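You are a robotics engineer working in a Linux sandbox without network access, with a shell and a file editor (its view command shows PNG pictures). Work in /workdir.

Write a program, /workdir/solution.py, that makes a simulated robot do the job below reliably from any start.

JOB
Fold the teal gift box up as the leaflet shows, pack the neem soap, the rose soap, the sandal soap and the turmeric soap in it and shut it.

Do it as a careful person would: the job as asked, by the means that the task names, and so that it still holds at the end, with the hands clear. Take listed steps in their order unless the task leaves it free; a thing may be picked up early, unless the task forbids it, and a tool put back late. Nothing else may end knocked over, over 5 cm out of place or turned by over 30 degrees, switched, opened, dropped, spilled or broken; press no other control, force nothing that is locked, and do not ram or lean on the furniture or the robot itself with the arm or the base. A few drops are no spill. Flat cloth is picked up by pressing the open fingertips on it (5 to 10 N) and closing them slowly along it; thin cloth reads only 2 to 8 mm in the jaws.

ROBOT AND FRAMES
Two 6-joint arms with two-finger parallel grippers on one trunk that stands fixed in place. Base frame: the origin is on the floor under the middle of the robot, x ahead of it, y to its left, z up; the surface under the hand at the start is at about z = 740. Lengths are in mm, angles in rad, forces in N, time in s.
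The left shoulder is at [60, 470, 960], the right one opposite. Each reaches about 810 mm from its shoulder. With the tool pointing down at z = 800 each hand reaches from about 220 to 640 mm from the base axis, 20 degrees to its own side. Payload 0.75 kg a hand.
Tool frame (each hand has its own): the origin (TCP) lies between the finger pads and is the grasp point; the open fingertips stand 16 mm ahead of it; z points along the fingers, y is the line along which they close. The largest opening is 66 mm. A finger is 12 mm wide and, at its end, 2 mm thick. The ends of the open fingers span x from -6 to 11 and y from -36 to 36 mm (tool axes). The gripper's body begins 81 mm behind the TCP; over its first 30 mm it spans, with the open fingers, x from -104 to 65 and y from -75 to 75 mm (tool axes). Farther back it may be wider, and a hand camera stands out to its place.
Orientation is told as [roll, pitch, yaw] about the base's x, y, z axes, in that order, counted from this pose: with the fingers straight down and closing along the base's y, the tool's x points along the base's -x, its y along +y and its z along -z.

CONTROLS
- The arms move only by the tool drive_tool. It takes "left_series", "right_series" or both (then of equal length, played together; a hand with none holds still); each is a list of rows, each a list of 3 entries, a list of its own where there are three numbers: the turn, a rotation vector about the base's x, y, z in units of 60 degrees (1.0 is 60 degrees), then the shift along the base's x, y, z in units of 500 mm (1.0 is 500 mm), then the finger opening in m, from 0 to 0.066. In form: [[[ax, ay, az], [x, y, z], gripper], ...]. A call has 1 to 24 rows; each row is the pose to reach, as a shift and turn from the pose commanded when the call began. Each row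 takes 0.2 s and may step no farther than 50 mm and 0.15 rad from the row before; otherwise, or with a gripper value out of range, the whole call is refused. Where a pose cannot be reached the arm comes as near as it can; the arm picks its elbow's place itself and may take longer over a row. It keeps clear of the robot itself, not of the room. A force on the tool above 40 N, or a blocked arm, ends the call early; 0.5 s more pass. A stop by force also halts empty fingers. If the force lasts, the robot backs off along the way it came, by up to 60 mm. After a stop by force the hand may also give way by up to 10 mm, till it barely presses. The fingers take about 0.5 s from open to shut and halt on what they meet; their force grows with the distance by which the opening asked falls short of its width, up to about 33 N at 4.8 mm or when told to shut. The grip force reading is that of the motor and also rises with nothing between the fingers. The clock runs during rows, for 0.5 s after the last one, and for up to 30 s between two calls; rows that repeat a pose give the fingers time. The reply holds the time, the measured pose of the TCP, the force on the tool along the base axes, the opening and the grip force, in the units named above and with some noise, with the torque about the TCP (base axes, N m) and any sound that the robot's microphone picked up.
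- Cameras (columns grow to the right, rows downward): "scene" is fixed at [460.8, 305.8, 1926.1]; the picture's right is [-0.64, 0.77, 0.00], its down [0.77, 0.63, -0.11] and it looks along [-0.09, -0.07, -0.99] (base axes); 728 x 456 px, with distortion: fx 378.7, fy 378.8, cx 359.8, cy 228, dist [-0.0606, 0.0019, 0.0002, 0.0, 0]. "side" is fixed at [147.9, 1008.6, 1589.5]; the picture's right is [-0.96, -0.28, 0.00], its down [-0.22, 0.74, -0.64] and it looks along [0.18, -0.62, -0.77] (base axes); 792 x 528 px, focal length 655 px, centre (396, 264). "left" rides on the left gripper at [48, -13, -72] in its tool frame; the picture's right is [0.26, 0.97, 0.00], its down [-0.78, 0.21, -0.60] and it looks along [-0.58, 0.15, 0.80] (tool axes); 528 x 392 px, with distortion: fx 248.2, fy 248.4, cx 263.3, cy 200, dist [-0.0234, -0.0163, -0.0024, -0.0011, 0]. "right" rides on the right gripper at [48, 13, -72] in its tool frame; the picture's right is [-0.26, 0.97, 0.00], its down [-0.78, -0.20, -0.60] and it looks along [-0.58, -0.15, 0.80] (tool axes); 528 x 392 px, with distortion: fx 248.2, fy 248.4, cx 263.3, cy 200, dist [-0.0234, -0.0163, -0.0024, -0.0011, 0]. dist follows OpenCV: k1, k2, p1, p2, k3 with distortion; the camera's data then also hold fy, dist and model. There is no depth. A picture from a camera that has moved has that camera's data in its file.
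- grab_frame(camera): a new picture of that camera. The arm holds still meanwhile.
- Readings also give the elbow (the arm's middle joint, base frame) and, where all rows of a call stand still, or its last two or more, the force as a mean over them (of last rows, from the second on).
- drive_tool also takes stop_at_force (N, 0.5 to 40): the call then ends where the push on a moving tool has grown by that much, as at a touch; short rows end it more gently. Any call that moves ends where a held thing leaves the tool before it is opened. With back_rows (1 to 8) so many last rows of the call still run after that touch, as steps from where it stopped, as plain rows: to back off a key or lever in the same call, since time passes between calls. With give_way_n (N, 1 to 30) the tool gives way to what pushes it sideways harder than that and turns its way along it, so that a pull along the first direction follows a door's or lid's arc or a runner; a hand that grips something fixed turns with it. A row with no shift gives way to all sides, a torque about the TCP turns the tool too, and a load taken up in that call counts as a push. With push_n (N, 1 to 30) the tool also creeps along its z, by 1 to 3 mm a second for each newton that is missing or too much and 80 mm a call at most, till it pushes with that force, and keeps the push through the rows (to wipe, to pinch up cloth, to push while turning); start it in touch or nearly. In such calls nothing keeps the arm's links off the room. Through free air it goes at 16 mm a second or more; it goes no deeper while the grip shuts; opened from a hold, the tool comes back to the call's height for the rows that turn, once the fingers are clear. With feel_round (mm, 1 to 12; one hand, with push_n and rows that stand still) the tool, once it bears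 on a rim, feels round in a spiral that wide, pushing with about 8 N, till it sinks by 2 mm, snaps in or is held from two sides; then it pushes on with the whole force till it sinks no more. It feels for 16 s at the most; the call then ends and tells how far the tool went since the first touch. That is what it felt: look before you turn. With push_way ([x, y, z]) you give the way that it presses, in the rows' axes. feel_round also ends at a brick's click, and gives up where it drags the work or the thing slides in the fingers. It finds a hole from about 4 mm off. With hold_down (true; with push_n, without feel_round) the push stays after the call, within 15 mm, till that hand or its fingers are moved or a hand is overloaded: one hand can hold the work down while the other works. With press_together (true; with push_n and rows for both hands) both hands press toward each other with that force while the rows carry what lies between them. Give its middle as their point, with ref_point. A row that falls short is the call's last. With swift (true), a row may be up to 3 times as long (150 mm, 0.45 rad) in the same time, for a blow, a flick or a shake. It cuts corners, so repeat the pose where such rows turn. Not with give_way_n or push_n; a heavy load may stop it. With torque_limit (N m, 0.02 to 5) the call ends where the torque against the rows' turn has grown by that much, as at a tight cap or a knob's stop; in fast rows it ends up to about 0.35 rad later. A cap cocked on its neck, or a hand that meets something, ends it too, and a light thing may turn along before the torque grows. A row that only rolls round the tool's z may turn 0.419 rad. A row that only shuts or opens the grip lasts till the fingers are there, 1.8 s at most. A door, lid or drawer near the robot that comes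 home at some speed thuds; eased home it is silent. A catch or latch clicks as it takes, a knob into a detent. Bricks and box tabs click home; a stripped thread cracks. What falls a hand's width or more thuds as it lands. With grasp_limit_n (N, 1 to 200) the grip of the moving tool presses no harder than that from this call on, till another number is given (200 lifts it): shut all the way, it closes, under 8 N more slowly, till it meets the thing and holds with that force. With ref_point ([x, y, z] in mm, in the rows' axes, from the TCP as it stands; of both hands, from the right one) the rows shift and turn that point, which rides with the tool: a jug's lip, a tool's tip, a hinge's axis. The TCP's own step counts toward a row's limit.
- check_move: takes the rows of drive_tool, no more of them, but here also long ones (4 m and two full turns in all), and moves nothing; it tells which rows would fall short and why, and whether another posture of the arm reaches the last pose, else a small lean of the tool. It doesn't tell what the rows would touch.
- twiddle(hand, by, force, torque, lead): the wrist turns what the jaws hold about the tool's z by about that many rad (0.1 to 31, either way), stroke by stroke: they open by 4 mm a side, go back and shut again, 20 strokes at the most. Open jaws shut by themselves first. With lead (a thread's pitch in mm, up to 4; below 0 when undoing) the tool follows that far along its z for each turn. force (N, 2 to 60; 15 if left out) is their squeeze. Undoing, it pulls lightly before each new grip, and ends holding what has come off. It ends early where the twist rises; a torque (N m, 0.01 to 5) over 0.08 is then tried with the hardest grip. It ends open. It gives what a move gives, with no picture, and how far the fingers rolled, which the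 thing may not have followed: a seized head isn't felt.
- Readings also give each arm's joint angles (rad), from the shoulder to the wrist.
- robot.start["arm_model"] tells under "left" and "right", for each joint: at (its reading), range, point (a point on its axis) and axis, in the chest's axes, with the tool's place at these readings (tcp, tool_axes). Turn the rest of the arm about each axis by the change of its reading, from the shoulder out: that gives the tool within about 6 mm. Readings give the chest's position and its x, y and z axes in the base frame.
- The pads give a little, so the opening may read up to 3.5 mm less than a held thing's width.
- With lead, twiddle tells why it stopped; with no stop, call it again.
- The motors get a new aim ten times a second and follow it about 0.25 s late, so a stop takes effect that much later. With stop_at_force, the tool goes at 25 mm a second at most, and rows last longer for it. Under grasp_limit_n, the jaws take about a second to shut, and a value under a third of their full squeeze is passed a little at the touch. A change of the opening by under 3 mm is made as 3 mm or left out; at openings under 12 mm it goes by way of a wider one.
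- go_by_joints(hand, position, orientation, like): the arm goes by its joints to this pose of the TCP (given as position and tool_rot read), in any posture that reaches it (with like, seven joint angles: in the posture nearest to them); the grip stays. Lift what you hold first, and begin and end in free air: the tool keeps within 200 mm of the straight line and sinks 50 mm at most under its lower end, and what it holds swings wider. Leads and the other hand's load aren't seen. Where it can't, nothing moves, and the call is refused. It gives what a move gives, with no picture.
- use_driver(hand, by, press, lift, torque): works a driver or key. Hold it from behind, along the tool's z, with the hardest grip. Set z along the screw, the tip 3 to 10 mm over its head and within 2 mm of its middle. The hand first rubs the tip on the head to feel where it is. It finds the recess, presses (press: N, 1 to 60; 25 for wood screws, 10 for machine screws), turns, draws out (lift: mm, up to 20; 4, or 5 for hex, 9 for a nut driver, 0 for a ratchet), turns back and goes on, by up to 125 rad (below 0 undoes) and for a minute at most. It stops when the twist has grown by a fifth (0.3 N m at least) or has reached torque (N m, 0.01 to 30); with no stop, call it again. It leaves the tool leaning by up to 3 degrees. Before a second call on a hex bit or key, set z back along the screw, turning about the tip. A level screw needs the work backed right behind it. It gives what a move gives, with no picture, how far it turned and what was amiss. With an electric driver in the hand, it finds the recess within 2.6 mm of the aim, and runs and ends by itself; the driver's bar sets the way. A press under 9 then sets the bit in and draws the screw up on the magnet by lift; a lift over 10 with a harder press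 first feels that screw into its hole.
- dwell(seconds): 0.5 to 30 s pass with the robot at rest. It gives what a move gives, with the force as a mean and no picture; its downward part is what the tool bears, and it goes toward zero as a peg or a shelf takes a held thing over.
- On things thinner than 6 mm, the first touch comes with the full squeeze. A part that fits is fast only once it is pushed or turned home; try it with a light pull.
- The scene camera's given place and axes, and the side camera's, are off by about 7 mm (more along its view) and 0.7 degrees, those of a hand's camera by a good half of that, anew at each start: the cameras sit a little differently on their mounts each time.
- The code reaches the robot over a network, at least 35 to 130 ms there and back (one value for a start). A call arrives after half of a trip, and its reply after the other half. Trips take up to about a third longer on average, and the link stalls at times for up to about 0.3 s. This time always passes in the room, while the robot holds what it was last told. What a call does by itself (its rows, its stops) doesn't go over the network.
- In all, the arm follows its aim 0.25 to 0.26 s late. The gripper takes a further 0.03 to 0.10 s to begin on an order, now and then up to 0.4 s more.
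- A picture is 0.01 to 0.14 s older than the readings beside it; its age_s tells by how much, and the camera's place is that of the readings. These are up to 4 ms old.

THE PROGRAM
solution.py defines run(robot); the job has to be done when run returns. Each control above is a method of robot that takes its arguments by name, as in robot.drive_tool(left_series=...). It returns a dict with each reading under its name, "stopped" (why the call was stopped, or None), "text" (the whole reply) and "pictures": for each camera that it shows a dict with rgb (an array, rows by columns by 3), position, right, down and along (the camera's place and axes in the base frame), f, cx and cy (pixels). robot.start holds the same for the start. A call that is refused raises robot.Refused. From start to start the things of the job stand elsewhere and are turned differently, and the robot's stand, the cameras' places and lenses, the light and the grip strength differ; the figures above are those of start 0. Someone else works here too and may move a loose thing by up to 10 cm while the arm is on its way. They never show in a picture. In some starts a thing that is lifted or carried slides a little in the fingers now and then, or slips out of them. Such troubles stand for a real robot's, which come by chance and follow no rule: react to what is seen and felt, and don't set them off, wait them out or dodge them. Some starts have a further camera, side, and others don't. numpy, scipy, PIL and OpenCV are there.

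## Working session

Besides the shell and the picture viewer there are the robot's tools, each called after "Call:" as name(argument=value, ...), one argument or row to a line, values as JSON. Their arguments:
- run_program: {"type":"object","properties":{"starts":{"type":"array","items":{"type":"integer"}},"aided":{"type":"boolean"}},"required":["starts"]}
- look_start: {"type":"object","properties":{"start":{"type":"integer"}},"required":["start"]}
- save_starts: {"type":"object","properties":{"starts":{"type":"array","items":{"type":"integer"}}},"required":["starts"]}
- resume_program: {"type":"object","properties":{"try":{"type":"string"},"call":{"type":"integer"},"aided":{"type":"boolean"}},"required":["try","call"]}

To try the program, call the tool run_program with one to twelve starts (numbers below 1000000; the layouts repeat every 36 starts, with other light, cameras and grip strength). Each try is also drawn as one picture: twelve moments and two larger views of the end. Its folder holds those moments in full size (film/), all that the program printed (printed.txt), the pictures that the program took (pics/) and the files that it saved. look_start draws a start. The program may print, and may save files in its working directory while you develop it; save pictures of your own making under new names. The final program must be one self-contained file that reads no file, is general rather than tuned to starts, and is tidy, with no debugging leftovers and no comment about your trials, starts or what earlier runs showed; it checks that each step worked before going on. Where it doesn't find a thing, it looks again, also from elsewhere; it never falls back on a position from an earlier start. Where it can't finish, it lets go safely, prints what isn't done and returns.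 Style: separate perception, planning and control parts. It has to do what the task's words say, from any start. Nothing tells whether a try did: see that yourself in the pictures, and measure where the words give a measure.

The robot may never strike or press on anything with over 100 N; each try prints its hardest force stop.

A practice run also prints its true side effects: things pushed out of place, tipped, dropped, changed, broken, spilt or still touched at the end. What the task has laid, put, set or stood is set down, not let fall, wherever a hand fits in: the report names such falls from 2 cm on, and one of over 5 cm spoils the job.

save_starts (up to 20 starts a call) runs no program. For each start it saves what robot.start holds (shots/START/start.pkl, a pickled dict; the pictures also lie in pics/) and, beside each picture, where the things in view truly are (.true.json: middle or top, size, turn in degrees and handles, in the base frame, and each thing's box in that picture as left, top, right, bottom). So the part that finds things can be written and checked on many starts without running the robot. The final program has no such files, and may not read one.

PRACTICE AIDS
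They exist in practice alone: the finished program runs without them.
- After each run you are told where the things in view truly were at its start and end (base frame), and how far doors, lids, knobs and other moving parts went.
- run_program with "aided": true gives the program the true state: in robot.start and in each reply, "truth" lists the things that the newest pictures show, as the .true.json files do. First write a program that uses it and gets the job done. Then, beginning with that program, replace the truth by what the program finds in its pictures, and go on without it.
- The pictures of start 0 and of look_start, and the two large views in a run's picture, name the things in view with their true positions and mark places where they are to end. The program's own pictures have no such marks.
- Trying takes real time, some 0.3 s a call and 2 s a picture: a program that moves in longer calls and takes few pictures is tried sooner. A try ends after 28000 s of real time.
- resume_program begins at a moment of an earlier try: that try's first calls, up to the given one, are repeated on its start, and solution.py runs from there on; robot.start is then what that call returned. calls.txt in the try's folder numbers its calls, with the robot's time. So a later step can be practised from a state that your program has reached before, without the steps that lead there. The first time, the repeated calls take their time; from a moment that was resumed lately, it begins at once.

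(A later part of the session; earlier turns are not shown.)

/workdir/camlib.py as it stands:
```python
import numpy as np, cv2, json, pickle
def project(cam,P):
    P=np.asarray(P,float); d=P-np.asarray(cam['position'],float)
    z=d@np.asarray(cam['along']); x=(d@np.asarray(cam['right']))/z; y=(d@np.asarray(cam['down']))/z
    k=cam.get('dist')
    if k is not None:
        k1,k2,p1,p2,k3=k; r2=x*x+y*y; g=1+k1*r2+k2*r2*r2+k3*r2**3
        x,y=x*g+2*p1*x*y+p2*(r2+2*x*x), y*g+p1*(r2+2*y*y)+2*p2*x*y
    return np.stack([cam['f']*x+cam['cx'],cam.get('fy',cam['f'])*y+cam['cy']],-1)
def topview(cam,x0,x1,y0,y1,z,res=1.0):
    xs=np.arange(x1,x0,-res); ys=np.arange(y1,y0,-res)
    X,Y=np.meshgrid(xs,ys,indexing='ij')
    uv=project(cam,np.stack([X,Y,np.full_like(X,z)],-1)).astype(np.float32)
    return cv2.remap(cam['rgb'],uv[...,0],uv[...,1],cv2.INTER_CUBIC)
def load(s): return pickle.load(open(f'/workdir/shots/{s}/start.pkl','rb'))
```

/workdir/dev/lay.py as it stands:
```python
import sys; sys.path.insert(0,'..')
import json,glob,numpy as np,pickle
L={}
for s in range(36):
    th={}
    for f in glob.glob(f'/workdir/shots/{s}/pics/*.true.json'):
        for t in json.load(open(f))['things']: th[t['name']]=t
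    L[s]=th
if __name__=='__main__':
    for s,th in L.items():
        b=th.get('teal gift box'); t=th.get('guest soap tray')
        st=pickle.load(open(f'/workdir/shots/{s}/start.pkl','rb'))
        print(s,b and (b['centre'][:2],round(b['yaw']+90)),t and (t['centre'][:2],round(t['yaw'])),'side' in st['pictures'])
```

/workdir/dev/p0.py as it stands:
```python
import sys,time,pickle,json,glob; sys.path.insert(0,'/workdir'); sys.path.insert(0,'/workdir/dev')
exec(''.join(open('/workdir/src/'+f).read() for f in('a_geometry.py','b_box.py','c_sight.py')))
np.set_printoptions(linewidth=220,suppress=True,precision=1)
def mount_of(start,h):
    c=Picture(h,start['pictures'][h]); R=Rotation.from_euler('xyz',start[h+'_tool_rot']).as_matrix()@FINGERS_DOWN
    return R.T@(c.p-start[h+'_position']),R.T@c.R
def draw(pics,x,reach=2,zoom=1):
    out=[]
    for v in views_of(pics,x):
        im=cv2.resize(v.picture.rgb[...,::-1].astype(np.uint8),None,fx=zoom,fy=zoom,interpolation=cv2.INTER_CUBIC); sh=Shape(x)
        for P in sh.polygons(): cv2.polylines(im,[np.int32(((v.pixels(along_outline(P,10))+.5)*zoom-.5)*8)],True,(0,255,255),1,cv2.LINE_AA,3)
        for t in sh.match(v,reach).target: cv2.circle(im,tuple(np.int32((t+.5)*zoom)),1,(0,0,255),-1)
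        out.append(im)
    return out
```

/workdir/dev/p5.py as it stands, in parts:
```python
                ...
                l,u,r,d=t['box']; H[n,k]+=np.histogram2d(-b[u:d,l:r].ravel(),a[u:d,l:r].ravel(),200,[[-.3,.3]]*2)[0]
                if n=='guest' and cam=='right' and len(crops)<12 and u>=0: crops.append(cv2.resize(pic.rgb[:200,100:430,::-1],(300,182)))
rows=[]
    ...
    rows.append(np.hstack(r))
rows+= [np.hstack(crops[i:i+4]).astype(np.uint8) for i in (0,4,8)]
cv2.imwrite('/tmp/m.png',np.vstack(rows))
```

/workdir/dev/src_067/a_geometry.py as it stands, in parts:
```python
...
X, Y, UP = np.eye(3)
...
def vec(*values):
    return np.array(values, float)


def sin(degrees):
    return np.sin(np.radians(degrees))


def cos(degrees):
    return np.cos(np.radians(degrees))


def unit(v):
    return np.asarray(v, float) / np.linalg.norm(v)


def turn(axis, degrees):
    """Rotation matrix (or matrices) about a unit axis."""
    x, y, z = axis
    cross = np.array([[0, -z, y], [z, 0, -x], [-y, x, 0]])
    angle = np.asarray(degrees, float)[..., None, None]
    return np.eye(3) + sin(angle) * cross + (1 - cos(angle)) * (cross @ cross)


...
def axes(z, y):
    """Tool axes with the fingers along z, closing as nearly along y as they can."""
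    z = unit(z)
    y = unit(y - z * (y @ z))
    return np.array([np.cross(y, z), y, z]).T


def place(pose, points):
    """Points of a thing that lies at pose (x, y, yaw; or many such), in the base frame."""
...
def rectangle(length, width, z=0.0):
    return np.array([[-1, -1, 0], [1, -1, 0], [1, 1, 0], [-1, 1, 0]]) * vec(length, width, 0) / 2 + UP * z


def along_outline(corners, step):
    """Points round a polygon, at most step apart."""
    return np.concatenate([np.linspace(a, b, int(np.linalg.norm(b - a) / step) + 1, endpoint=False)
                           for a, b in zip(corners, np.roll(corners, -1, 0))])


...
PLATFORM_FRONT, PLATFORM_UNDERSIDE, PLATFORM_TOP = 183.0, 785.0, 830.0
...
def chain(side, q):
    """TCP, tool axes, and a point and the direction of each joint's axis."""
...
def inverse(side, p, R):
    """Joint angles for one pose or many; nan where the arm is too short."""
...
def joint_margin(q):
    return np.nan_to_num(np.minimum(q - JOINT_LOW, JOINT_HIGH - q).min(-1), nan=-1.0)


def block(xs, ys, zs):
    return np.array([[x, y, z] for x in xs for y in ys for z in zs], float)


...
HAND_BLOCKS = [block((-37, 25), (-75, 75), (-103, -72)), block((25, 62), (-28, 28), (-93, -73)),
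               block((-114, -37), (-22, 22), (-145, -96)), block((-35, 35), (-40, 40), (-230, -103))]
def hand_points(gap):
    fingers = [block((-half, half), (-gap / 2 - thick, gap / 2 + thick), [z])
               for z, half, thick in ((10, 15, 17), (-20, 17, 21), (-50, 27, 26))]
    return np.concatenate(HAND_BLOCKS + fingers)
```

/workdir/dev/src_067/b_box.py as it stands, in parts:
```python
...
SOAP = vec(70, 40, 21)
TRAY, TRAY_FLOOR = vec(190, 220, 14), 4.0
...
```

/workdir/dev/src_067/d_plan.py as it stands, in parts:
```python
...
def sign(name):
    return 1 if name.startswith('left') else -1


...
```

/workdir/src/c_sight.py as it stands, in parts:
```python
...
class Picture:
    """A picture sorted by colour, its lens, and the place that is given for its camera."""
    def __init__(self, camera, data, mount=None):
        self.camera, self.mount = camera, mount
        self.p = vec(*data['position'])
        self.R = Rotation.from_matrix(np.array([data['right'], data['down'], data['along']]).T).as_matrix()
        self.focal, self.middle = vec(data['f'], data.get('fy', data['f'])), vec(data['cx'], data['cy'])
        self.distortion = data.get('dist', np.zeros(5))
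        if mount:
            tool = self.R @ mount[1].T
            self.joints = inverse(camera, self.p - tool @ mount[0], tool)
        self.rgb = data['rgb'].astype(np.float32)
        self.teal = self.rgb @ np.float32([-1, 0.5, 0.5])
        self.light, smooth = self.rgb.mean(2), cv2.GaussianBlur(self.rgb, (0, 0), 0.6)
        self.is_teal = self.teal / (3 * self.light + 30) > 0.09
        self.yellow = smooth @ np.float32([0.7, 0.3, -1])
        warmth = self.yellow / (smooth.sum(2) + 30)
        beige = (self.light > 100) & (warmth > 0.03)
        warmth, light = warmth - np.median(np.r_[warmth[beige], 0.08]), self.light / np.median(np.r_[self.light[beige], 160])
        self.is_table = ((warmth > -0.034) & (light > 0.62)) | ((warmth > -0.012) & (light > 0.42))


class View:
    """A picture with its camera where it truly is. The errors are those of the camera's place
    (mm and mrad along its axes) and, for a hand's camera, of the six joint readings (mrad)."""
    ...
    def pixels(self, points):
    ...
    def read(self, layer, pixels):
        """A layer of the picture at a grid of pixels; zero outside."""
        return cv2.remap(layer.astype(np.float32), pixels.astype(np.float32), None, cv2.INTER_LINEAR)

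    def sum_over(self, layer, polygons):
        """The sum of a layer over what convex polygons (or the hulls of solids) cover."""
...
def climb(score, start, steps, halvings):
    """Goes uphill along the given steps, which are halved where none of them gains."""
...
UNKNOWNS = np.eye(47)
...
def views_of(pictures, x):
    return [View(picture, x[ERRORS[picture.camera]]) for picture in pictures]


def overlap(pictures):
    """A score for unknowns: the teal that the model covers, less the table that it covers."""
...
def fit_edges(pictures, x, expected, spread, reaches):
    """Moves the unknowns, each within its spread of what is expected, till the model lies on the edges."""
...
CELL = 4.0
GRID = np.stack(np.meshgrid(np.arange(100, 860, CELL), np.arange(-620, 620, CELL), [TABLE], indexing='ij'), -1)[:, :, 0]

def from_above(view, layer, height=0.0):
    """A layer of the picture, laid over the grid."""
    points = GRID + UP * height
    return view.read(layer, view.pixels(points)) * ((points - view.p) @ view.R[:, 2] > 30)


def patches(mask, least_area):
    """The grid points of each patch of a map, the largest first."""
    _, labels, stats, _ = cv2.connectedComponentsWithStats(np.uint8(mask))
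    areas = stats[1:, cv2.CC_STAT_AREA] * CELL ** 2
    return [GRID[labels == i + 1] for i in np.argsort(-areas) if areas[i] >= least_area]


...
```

View /tmp/m.png

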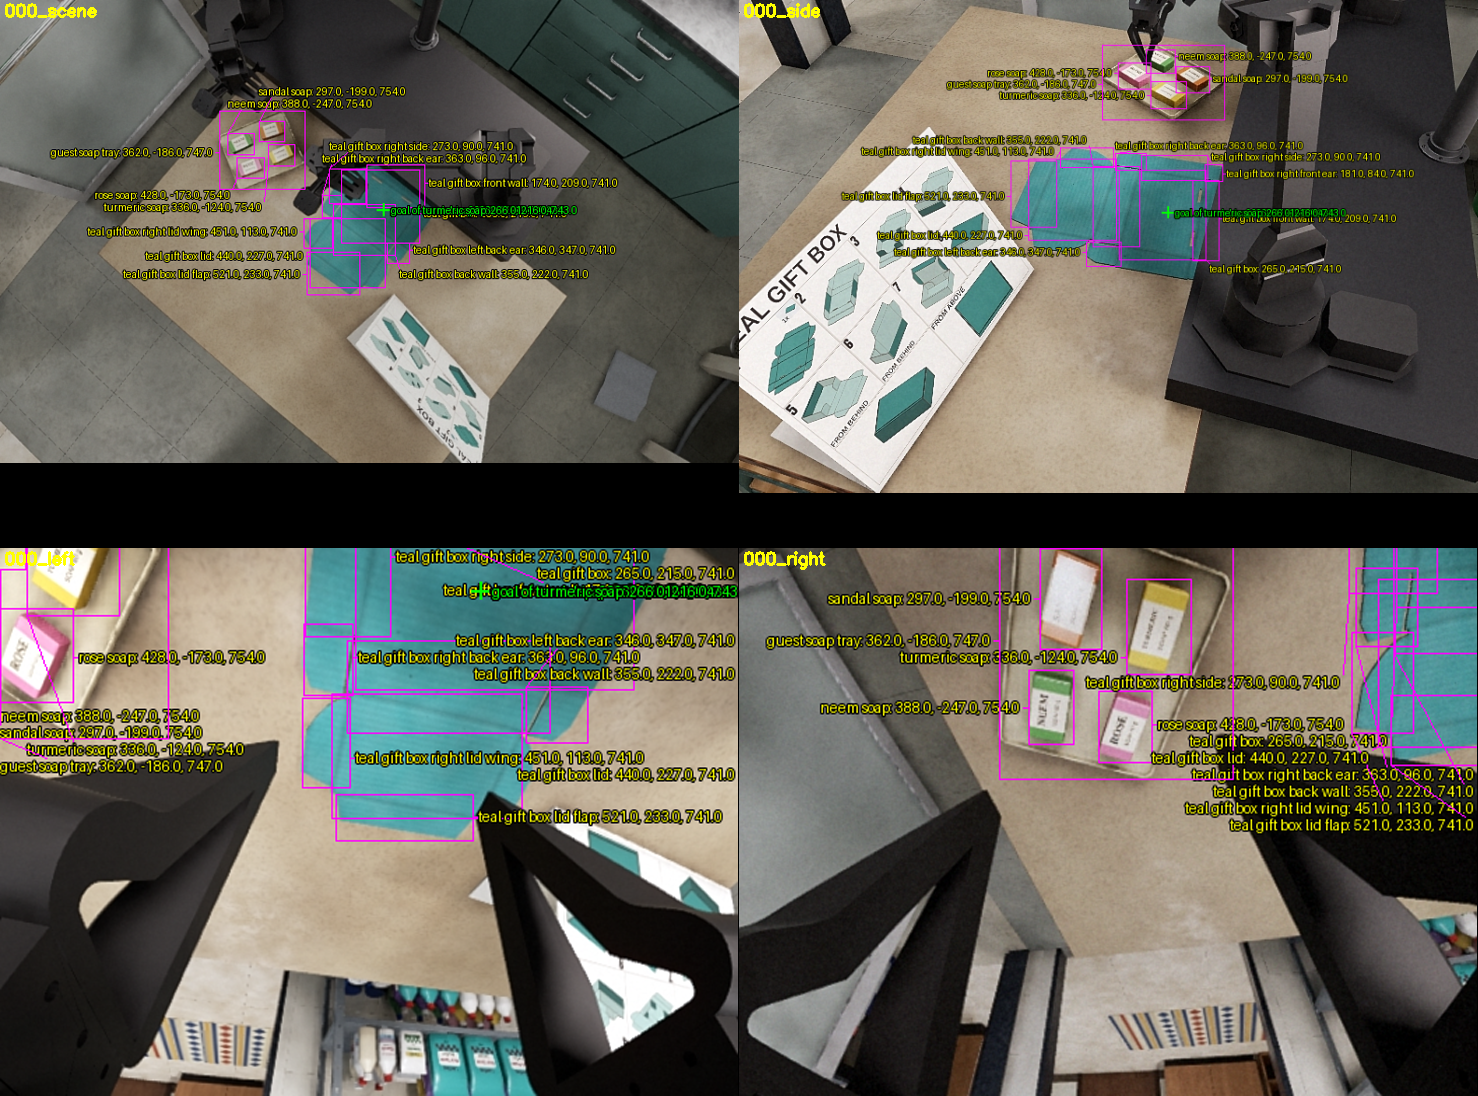

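```bash
cd /workdir; sed -i 's/ and u>=0: crops/: crops/; s/for i in (0,4,8)\]/for i in (0,4)]/' dev/p5.py; python3 dev/p5.py && echo ok
```

```text
ok
```

View /tmp/m.png

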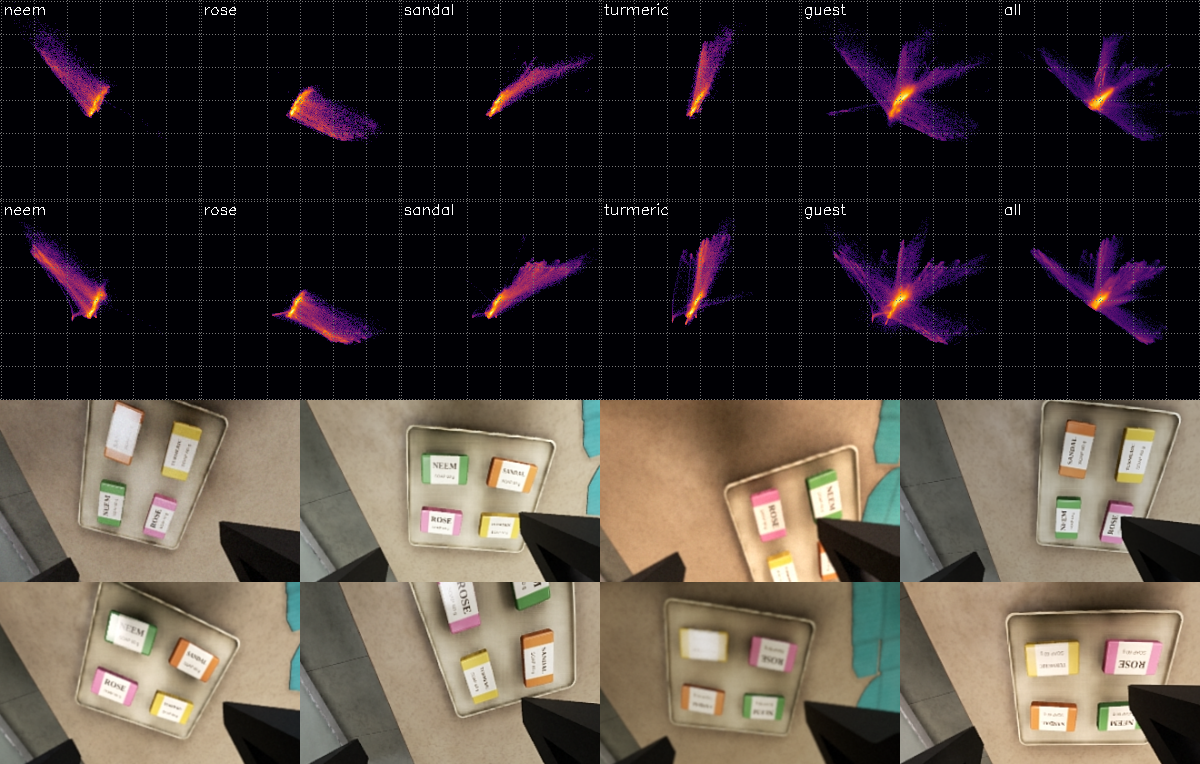

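```bash
cd /workdir; cat > src/c_things.py <<'E'


# ---- The tray, the soaps and the room

def tray_outline(inset):
    return along_outline(rectangle(TRAY[0] - 2 * inset, TRAY[1] - 2 * inset), 14 * (1 - 2 * inset / TRAY[1]))


def find_tray(views):
    """The pose of the tray, which is less red than the table and has a bright rim; and how well it shows."""
    rim = along_outline(rectangle(*TRAY[:2] - 5), 14)
    outward = np.sign(rim) * (np.abs(rim) > TRAY / 2 - 3) * (1, 1, 0)
    rim, outward = (points[np.abs(outward).sum(1) == 1] for points in (rim, outward))

    def score(poses):
        total = 0
        for view in views:
            def at(layer, out, height):
                return view.read(layer, view.pixels(place(poses, rim + outward * out + UP * height)))

            picture = view.picture
            plain = at(picture.is_plain, 10, 0) * at(picture.is_plain, -10, TRAY_FLOOR)
            step = at(picture.tint[..., 0], 10, 0) - at(picture.tint[..., 0], -10, TRAY_FLOOR)
            total += (np.clip(step / 0.015, -1, 1) * plain).mean(1)
        return total / len(views)

    poses = block(np.arange(290, 740, 14), np.arange(-500, 60, 14), np.arange(0, 180, 10))
    for spacing in (4, 1.5, 0):
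        scores = np.concatenate([score(part) for part in np.array_split(poses, len(poses) // 5000 + 1)])
        poses = poses[np.argmax(scores)] + block(*[np.arange(-3, 4)] * 3) * spacing * vec(1, 1, 0.6)
    return poses[0], scores.max()


# In the order of packing: each soap's hue, as a direction in the plane of tints, and the breadth of that.
SOAP_HUES = {'neem soap': (140, 25), 'rose soap': (-35, 30), 'sandal soap': (35, 20), 'turmeric soap': (76, 18)}
LABEL = 43.0


def soap_colour(picture, name):
    hue, breadth = SOAP_HUES[name]
    red, yellow = np.moveaxis(picture.tint, -1, 0)
    near = np.abs(np.degrees(np.arctan2(yellow, red)) - hue) < breadth
    return np.clip((np.hypot(red, yellow) - 0.04) / 0.05, 0, 1) * near * (picture.light > 25)


def find_soap(views, name, floor):
    """The pose of a soap that lies so high over the table, and the share of its colour that shows."""
    colours = [soap_colour(view.picture, name) for view in views]
    evidence = [colour - 0.35 for colour in colours]
    solid = np.r_[rectangle(*SOAP[:2], floor), rectangle(*SOAP[:2], floor + SOAP[2])]
    label = rectangle(LABEL, SOAP[1], floor + SOAP[2])

    def coloured(pose, layers):
        return vec(*(view.sum_over(layer, [place(pose, solid)]) - view.sum_over(layer, [place(pose, label)])
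                     for view, layer in zip(views, layers)))

    def score(pose):
        return coloured(pose, evidence).sum()

    above = sum(from_above(view, colour, floor + SOAP[2]) for view, colour in zip(views, colours))
    above = cv2.GaussianBlur(above, (0, 0), 30 / CELL) * (GRID[..., 0] > PLATFORM_FRONT)
    middle = GRID[np.unravel_index(np.argmax(above), above.shape)][:2]
    tries = [np.r_[middle + turn(UP, yaw)[:2, 0] * along, yaw] for yaw in range(0, 180, 15) for along in (-25, 0, 25)]
    pose = max((climb(score, start, np.diag([8.0, 8, 8]), 4) for start in sorted(tries, key=score)[-3:]),
               key=lambda result: result[1])[0]
    return pose, coloured(pose, colours) / (coloured(pose, [np.ones_like(colour) for colour in colours]) + 5)
E
python3 - <<'E'
import re
p='/workdir/src/c_sight.py'; s=open(p).read()
s=s.replace("""        self.is_table = ((warmth > -0.034) & (light > 0.62)) | ((warmth > -0.012) & (light > 0.42))
""","""        self.is_table = ((warmth > -0.034) & (light > 0.62)) | ((warmth > -0.012) & (light > 0.42))
        tint = -np.diff(smooth) / (smooth.sum(2, keepdims=True) + 30)   # red over green, green over blue
        self.tint = tint - np.median(np.r_[tint[beige], [[0.04, 0.05]]], 0)
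        self.is_plain = self.is_table & (np.linalg.norm(self.tint, axis=2) < 0.06)
""")
open(p,'w').write(s)
E
sed -i "s/'c_sight.py')/'c_sight.py','c_things.py')/" dev/p0.py
cat > dev/p6.py <<'E'
exec(open('/workdir/dev/p0.py').read())
from lay import L; import camlib
for s in range(36):
    st=camlib.load(s); pics=[Picture('scene',st['pictures']['scene'])]; th=L[s]; b=th['teal gift box']
    x=np.zeros(47); x[:3]=*b['centre'][:2],b['yaw']+90; true=x.copy()
    sp=np.zeros(47); sp[17:23]=8,8,8,10,10,10
    x,_=climb(overlap(pics),x,UNKNOWNS[20:23]*12,3); x=fit_edges(pics,x,true,sp,(4,3,2)).x
    v=views_of(pics,x); t=time.time(); pose,sc=find_tray(v); t1=time.time()-t
    so=[t for n,t in th.items() if n.endswith(' soap')]
    T=th.get('guest soap tray'); c=T['centre'][:2] if T else np.mean([t['centre'][:2] for t in so],0) if len(so)==4 else [0,0]
    print(s,np.round(pose[:2]-c),round((pose[2]-T['yaw']+90)%180-90) if T else '?',round(sc,2),end='  ')
    for n in SOAP_HUES:
        p,sh=find_soap(v,n,4)
        if n in th: print(np.int32(np.r_[p[:2]-th[n]['centre'][:2],(p[2]-th[n]['yaw']+90)%180-90]),round(sh[0],1),end=' ')
    print(round(t1,1),round(time.time()-t-t1,1))
E
python3 dev/p6.py
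```

```text
0 [-2. -8.] 0 0.84  [ 1 -3  1] 0.7 [ 0 -5  0] 0.7 [ 0 -3  0] 0.7 [-1 -4  1] 0.6 0.9 0.9
1 [-3. -4.] 0 0.67  [-4 -3  3] 0.8 [ 0 -5 10] 0.6 [-3 -1 -4] 0.7 [-2 -5  4] 0.6 1.1 0.9
2 [-1. -5.] -7 0.71  [0 0 0] 0.8 [0 0 0] 0.9 [ 0  0 -1] 0.8 [ 1 -1 -2] 0.8 0.8 1.0
3 [ 1. -6.] ? 0.96  [0 2 2] 0.5 [-1  0 -1] 0.7 [-1 -2 -1] 0.7 [-1 -2 -3] 0.6 0.8 1.0
4 [-0. -7.] ? 0.99  [-3 -3 -6] 0.6 [-4 -2 -3] 0.7 [-349  120   37] 0.3 [-4 -3 -2] 0.6 0.8 0.9
5 [-4. -8.] -1 0.78  [-1 -1  0] 0.8 [-2 -2  0] 0.9 [-2  0  2] 0.9 [-2 -1  3] 0.8 0.8 1.0
6 [8. 0.] 1 0.74  [ 0 -1  2] 0.6 [ 1 -1  4] 0.9 [1 0 0] 0.9 [1 0 2] 0.8 0.8 1.1
7 [-0. -8.] -1 0.89  [ 0 -2  0] 0.8 [ 0 -2  2] 0.8 [ 0 -3  1] 0.7 [ 1 -1  1] 0.8 0.9 1.1
8 [-10.  -4.] -1 0.85  [-5 -1 -2] 0.8 [-5  0 -3] 0.9 [-5 -1 -2] 0.9 [-7 -1 -1] 0.8 1.4 1.7
9 [  6. -10.] 0 0.84  [-1 -1  2] 0.8 [-4  0 -2] 0.9 [-2 -2  1] 0.8 [-5  0 -1] 0.8 1.5 1.9
10 [-6. -8.] ? 0.94  [-5  0 -1] 0.8 [-4 -1  0] 0.9 [-2 -2  1] 0.8 [-2 -1  1] 0.8 1.5 2.3
11 [ 2. -8.] ? 0.57  [-1 -1 -2] 0.6 [0 0 0] 0.6 [ -6 -62 -12] 0.2 [ 12   3 -12] 0.2 1.1 0.7
12 [  2. -10.] ? 0.73  [0 0 1] 0.7 [ 1 -2  0] 0.7 [ 2  0 -6] 0.5 [-2 -2 -7] 0.5 1.0 1.3
13 [-3.  0.] -3 0.82  [-4 -2  0] 0.8 [-2 -3  0] 0.9 [ 0 -2 -2] 0.8 [ 0 -3 -1] 0.8 0.8 1.0
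14 [-2. -6.] 0 0.79  [0 0 1] 0.5 [0 2 0] 0.5 [0 0 0] 0.7 [-1  0  1] 0.8 1.2 0.9
15 [ 0. -6.] -2 0.87  [-1 -1 -3] 0.7 [-2 -3 -1] 0.7 [-2  0 -5] 0.6 [ 0 -2  7] 0.6 1.4 1.7
16 [-9. -7.] ? 0.79  [-3 -1  0] 0.8 [-3 -1 -2] 0.8 [-3 -1 -2] 0.8 [-5 -1 -1] 0.7 1.2 0.8
17 [  6. -14.] 2 0.61  [1 1 5] 0.4 [ 0  0 -5] 0.3 [ 1 -1  1] 0.8 [ 0 -1 -1] 0.8 1.1 0.8
18 [-1. -8.] -2 0.58  [ 0 -1  2] 0.8 [ 0 -1  2] 0.7 [0 0 1] 0.8 [0 0 2] 0.7 0.8 1.0
19 [ 4. -8.] ? 0.74  [-2  0 -4] 0.7 [ 0 -2  2] 0.6 [ 0  0 -9] 0.5 [ 1 -1 -8] 0.6 0.9 0.7
20 [ -6. -10.] 1 0.7  [-5 -2  2] 0.7 [-5 -2  0] 0.9 [-5 -4 -1] 0.8 [-7 -2 -2] 0.8 0.8 0.9
21 [-1. -8.] -2 0.9  [ 0 -2 -6] 0.7 [ 1 -3  3] 0.8 [ 1 -2  1] 0.6 [ 1 -1  0] 0.7 0.7 1.0
22 [-2. -5.] -1 0.94  [-1 -1  2] 0.7 [0 0 0] 0.7 [-1  0  0] 0.8 [-1  0  0] 0.7 0.7 0.9
23 [ 0. -4.] -1 0.72  [ 3  0 -4] 0.7 [ 0  0 -1] 0.5 [0 0 5] 0.6 [ 0  0 -5] 0.6 0.7 1.0
24 [ 3. -8.] -1 0.62  [-3 -1 -3] 0.8 [-1 -1  1] 0.8 [-190  -26   48] 0.2 [ 53 -38   2] 0.2 0.7 0.8
25 [-0. -4.] 3 0.8  [-1 -3  0] 0.7 [ 0 -1  1] 0.8 [ -63 -113  -83] 0.3 [ 0 -1  0] 0.8 0.7 0.9
26 [ 4. -2.] 0 0.65  [-1 -4  0] 0.8 [-1 -3  0] 0.8 [-1 -2  1] 0.8 [-2 -1 -1] 0.9 0.8 1.1
27 [ 0. -1.] -5 0.75  [-5  1  0] 0.7 [-4  1 -2] 0.8 [-3  0 -2] 0.7 [-2  2 -3] 0.4 0.8 0.8
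28 [ 2. -8.] ? 0.94  [ 2  0 -1] 0.7 [ 1 -1  0] 0.8 [ 1 -1  3] 0.6 [ 0  2 -1] 0.5 0.8 0.9
29 [-6. -4.] 0 0.92  [-3  0  0] 0.9 [-3 -1  1] 0.8 [ 0 -1  2] 0.7 [-1 -1  0] 0.7 0.7 0.8
30 [ 4. -1.] -2 0.76  [-2  0  0] 0.7 [-4 -1  0] 0.7 [-216   27  -61] 0.2 [-3 -1 -3] 0.6 0.8 0.8
31 [-0. -6.] 0 0.63  [ 0 -1  0] 0.9 [ 1 -2  6] 0.5 [ 1 -1  3] 0.9 [  8 -15  40] 0.3 0.8 0.9
32 [ 2. -8.] 2 0.8  [-1  0  1] 0.9 [1 0 1] 0.9 [0 0 2] 0.9 [ 0 -2  0] 0.8 0.8 0.8
33 [ 6. -8.] ? 0.96  [ 3 -3  4] 0.8 [ 2 -2  1] 0.9 [ 2 -3  0] 0.8 [ 2 -2  0] 0.9 0.7 1.0
34 [-2. -8.] -1 0.84  [-4 -4  0] 0.7 [-3 -3  1] 0.5 [-5 -3 -1] 0.6 [  7  -9 -83] 0.2 0.7 0.8
35 [ 3. -5.] ? 0.69  [ 0 -1  0] 0.7 [ 1 -1 -2] 0.7 [ 1  0 -4] 0.5 [ 11 -14  80] 0.1 0.7 0.8
```

```bash
cd /workdir; python3 - <<'E'
p='/workdir/src/c_things.py'; s=open(p).read()
a=s.index('def tray_outline'); b=s.index('def find_tray')
s=s[:a]+s[b:]
s+='''

class Room:
    """The near and the right edge of the table, and the leaflet's stand, as seen from above."""

    def __init__(self, view):
        picture, xs, ys = view.picture, GRID[:, 0, 0], GRID[0, :, 1]
        seen = from_above(view, np.ones_like(picture.light)) > 0.99
        yellow = from_above(view, np.where(picture.is_teal, 30, picture.yellow.clip(0, 60)))

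        def edge(places, strip, axis, before):
            profile = (yellow * seen * strip).sum(axis) / ((seen * strip).sum(axis) + 1e-3)
            enough = (seen * strip).sum(axis) > 8
            rise = (profile[3:] - profile[:-3]) * enough[:-3] * (places[3:] < before)
            return places[np.argmax(rise) + 2] if rise.max() > 0.2 * np.median(profile[enough]) else places[enough][0]

        self.near = edge(xs, (ys > -250) & (ys < 500), 1, 330)
        self.right = edge(ys, ((xs > 260) & (xs < 620))[:, None], 0, -150)
        other = seen & (from_above(view, picture.is_table | picture.is_teal) < 0.5)
        other = cv2.morphologyEx(np.uint8(other & (xs > 340)[:, None] & (ys > 200)), cv2.MORPH_OPEN, np.ones((3, 3)))
        free = np.ones(seen.shape, np.uint8)
        for patch in patches(other, 6000)[:1]:
            cv2.fillConvexPoly(free, cv2.convexHull(np.int32(cells(patch)[:, ::-1])), 0)
        self.from_stand = cv2.distanceTransform(free, cv2.DIST_L2, 5) * CELL

    def off_stand(self, points):
        return self.from_stand[tuple(np.moveaxis(cells(points), -1, 0))]

    def on_table(self, points):
        return np.minimum(points[..., 0] - self.near, points[..., 1] - self.right)
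'''
open(p,'w').write(s)
p='/workdir/src/c_sight.py'; s=open(p).read()
s=s.replace('''def from_above(''','''def cells(points):
    """The cells of the grid that lie nearest to points."""
    return np.clip(np.round((points[..., :2] - GRID[0, 0, :2]) / CELL), 0, np.array(GRID.shape[:2]) - 1).astype(int)


def from_above(''')
open(p,'w').write(s)
E
cat > dev/p7.py <<'E'
exec(open('/workdir/dev/p0.py').read())
from lay import L; import camlib
T=[];o=[];U=0
for s in range(36):
    st=camlib.load(s); pic=Picture('scene',st['pictures']['scene']); v=View(pic,np.zeros(6)); r=Room(v); b=L[s]['teal gift box']['centre']
    o.append((s,int(r.near),int(r.right),int(r.right-b[1]))); im=from_above(v,pic.rgb[...,0])[...,None]*0+v.read(pic.rgb,v.pixels(GRID))[...,::-1]
    im[(r.from_stand>0)&(r.from_stand<7)]=0,0,255; im[np.abs(r.on_table(GRID))<2]=0,255,0; T.append(im[::-1,::-1]); U=U+(r.from_stand==0)
print(o); U=np.dstack([np.clip(U*30+(U>0)*60,0,255)]*3).astype(np.float32); U[::25]=U[:,5::25]=(255,0,0); T[-1]=U[::-1,::-1]
cv2.imwrite('/tmp/m.png',cv2.resize(np.vstack([np.hstack(T[i:i+6]) for i in range(0,36,6)]),None,fx=.8,fy=.8,interpolation=cv2.INTER_AREA))
E
python3 dev/p7.py
```

```text
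[(0, 160, -400, -615), (1, 140, -392, -530), (2, 208, -324, -584), (3, 228, -312, -583), (4, 208, -424, -576), (5, 156, -428, -515), (6, 224, -336, -569), (7, 180, -420, -485), (8, 168, -384, -579), (9, 180, -468, -517), (10, 200, -488, -522), (11, 168, -384, -527), (12, 168, -428, -586), (13, 156, -336, -562), (14, 224, -360, -562), (15, 164, -436, -608), (16, 176, -308, -542), (17, 184, -472, -570), (18, 172, -404, -601), (19, 164, -436, -548), (20, 156, -388, -544), (21, 224, -424, -529), (22, 212, -384, -533), (23, 216, -328, -607), (24, 196, -440, -569), (25, 172, -484, -570), (26, 168, -432, -581), (27, 168, -332, -524), (28, 192, -448, -592), (29, 172, -392, -611), (30, 200, -404, -566), (31, 164, -392, -593), (32, 196, -364, -563), (33, 228, -272, -591), (34, 168, -416, -586), (35, 164, -436, -589)]<string>:584: RuntimeWarning: overflow encountered in multiply
[ WARN:0@6.038] global loadsave.cpp:1063 imwrite_ Unsupported depth image for selected encoder is fallbacked to CV_8U.
```

View /tmp/m.png

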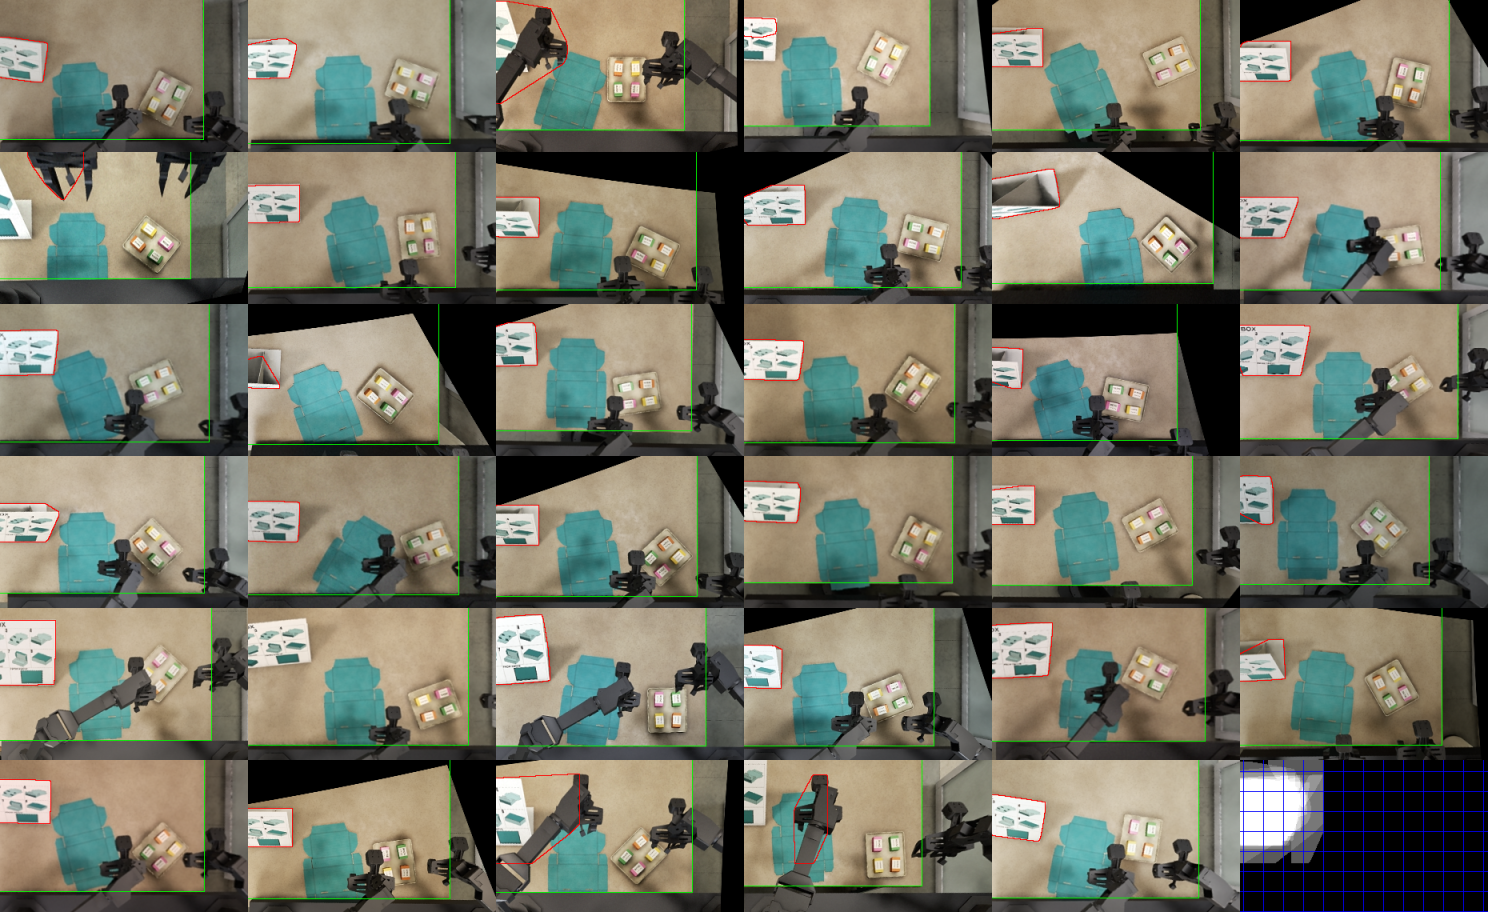

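```bash
cd /workdir; cat > dev/p8.py <<'E'
exec(open('/workdir/dev/p0.py').read())
import camlib
from lay import L
def aimed(p,t,off=58):
    a=unit((t-p)*(1,1,0)); lean=np.clip(np.degrees(np.arctan2(np.linalg.norm((t-p)[:2])+48,p[2]+72-t[2]))-off,-22,25)
    return axes(a*sin(lean)-UP*cos(lean),np.cross(UP,a))
T=[]
for s in range(36):
    st=camlib.load(s); pic=Picture('scene',st['pictures']['scene']); v=View(pic,np.zeros(6)); m=np.zeros(pic.light.shape,np.uint8)
    for h,sg in(('left',1),('right',-1)):
        p=vec(270,400*sg,1080); R=aimed(p,vec(370,20,740)); q=inverse(h,p,R); pts=chain(h,q)[2]
        for B in [p+b@R.T for b in HAND_BLOCKS+[hand_points(66)[32:]]]+[np.r_[pts[i]+block(*[(-40,40)]*3),pts[i+1]+block(*[(-40,40)]*3)] for i in(1,2)]:
            if ((B-v.p)@v.R[:,2]>40).all(): cv2.fillConvexPoly(m,cv2.convexHull(np.int32(v.pixels(B))),1)
    occ=from_above(v,m)>.5; seen=from_above(v,np.ones_like(m))>.9
    work=(GRID[...,0]>200)&(GRID[...,0]<560)&(abs(GRID[...,1]-30)<270)
    print(s,np.int32(pic.p),int(pic.focal[0]),round(np.linalg.norm(pic.p-(350,0,740))/pic.focal[0],1),'occ',round(100*(occ|~seen)[work].mean()),end=' | ' if s%3!=2 else '\n')
print(q,joint_margin(q))
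E
python3 dev/p8.py
```

```text
0 [ 460  305 1926] 378 3.2 occ 1 | 1 [ 583  549 1839] 349 3.6 occ 1 | 2 [  28  141 1785] 497 2.2 occ 0
3 [ 443  477 2059] 370 3.8 occ 5 | 4 [ 672  312 1893] 413 3.0 occ 0 | 5 [ 588  295 1868] 527 2.3 occ 0
6 [-126   21 1497] 391 2.3 occ 0 | 7 [ 551  351 1877] 330 3.7 occ 0 | 8 [ 679  248 1833] 519 2.2 occ 0
9 [ 622  293 1861] 469 2.5 occ 0 | 10 [1003 -365 1501] 502 2.1 occ 0 | 11 [ 392  720 2162] 451 3.5 occ 15
12 [ 467  439 1850] 322 3.7 occ 2 | 13 [ 920  443 1661] 509 2.3 occ 0 | 14 [ 516  350 1879] 477 2.5 occ 0
15 [ 504  433 1863] 328 3.7 occ 1 | 16 [ 657  382 1814] 534 2.2 occ 0 | 17 [ 340  468 1841] 349 3.4 occ 11
18 [ 582  680 2136] 460 3.4 occ 3 | 19 [ 464  389 1904] 335 3.7 occ 2 | 20 [ 575  316 1883] 502 2.4 occ 0
21 [ 625  394 1872] 349 3.5 occ 0 | 22 [ 619  389 1871] 377 3.3 occ 0 | 23 [ 406  414 1908] 317 3.9 occ 5
24 [-114  390 2118] 575 2.6 occ 5 | 25 [ 509  279 1920] 343 3.6 occ 0 | 26 [-106  235 2157] 575 2.6 occ 1
27 [ 415  308 1889] 484 2.5 occ 2 | 28 [ 312  458 1849] 340 3.5 occ 11 | 29 [ 757  208 1800] 493 2.3 occ 0
30 [ 452  357 1891] 318 3.8 occ 2 | 31 [ 503  323 1847] 513 2.3 occ 0 | 32 [  -9  222 1842] 549 2.1 occ 0
33 [  53  540 1827] 478 2.6 occ 34 | 34 [ 451  381 1857] 330 3.6 occ 2 | 35 [ 342  307 1877] 365 3.2 occ 3
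[ 0.4 -0.4  1.9 -0.1  1.7 -0.9] 0.4768634992439429
```

```bash
cd /workdir; python3 - <<'E'
p='/workdir/src/c_things.py'; s=open(p).read()
a=s.index('        other = seen &'); b=s.index('        free = np.ones')
s=s[:a]+'''        paper = (from_above(view, picture.is_white) > 0.5) & (xs > 340)[:, None] & (ys > 200)
'''+s[b:]
s=s.replace('patches(other, 6000)','patches(paper, 3000)')
open(p,'w').write(s)
p='/workdir/src/c_sight.py'; s=open(p).read()
s=s.replace("""        tint = -np.diff""","""        self.is_white = ((warmth < -0.034) & (light > 0.8) | (warmth < -0.018) & (light > 1.2)) & (warmth > -0.13)
        tint = -np.diff""")
open(p,'w').write(s)
E
python3 dev/p7.py >/dev/null 2>&1; python3 -c "
import cv2; im=cv2.imread('/tmp/m.png'); cv2.imwrite('/tmp/m.png',cv2.resize(im,None,fx=.75,fy=.75,interpolation=cv2.INTER_AREA))"
```

```text
(no output)
```

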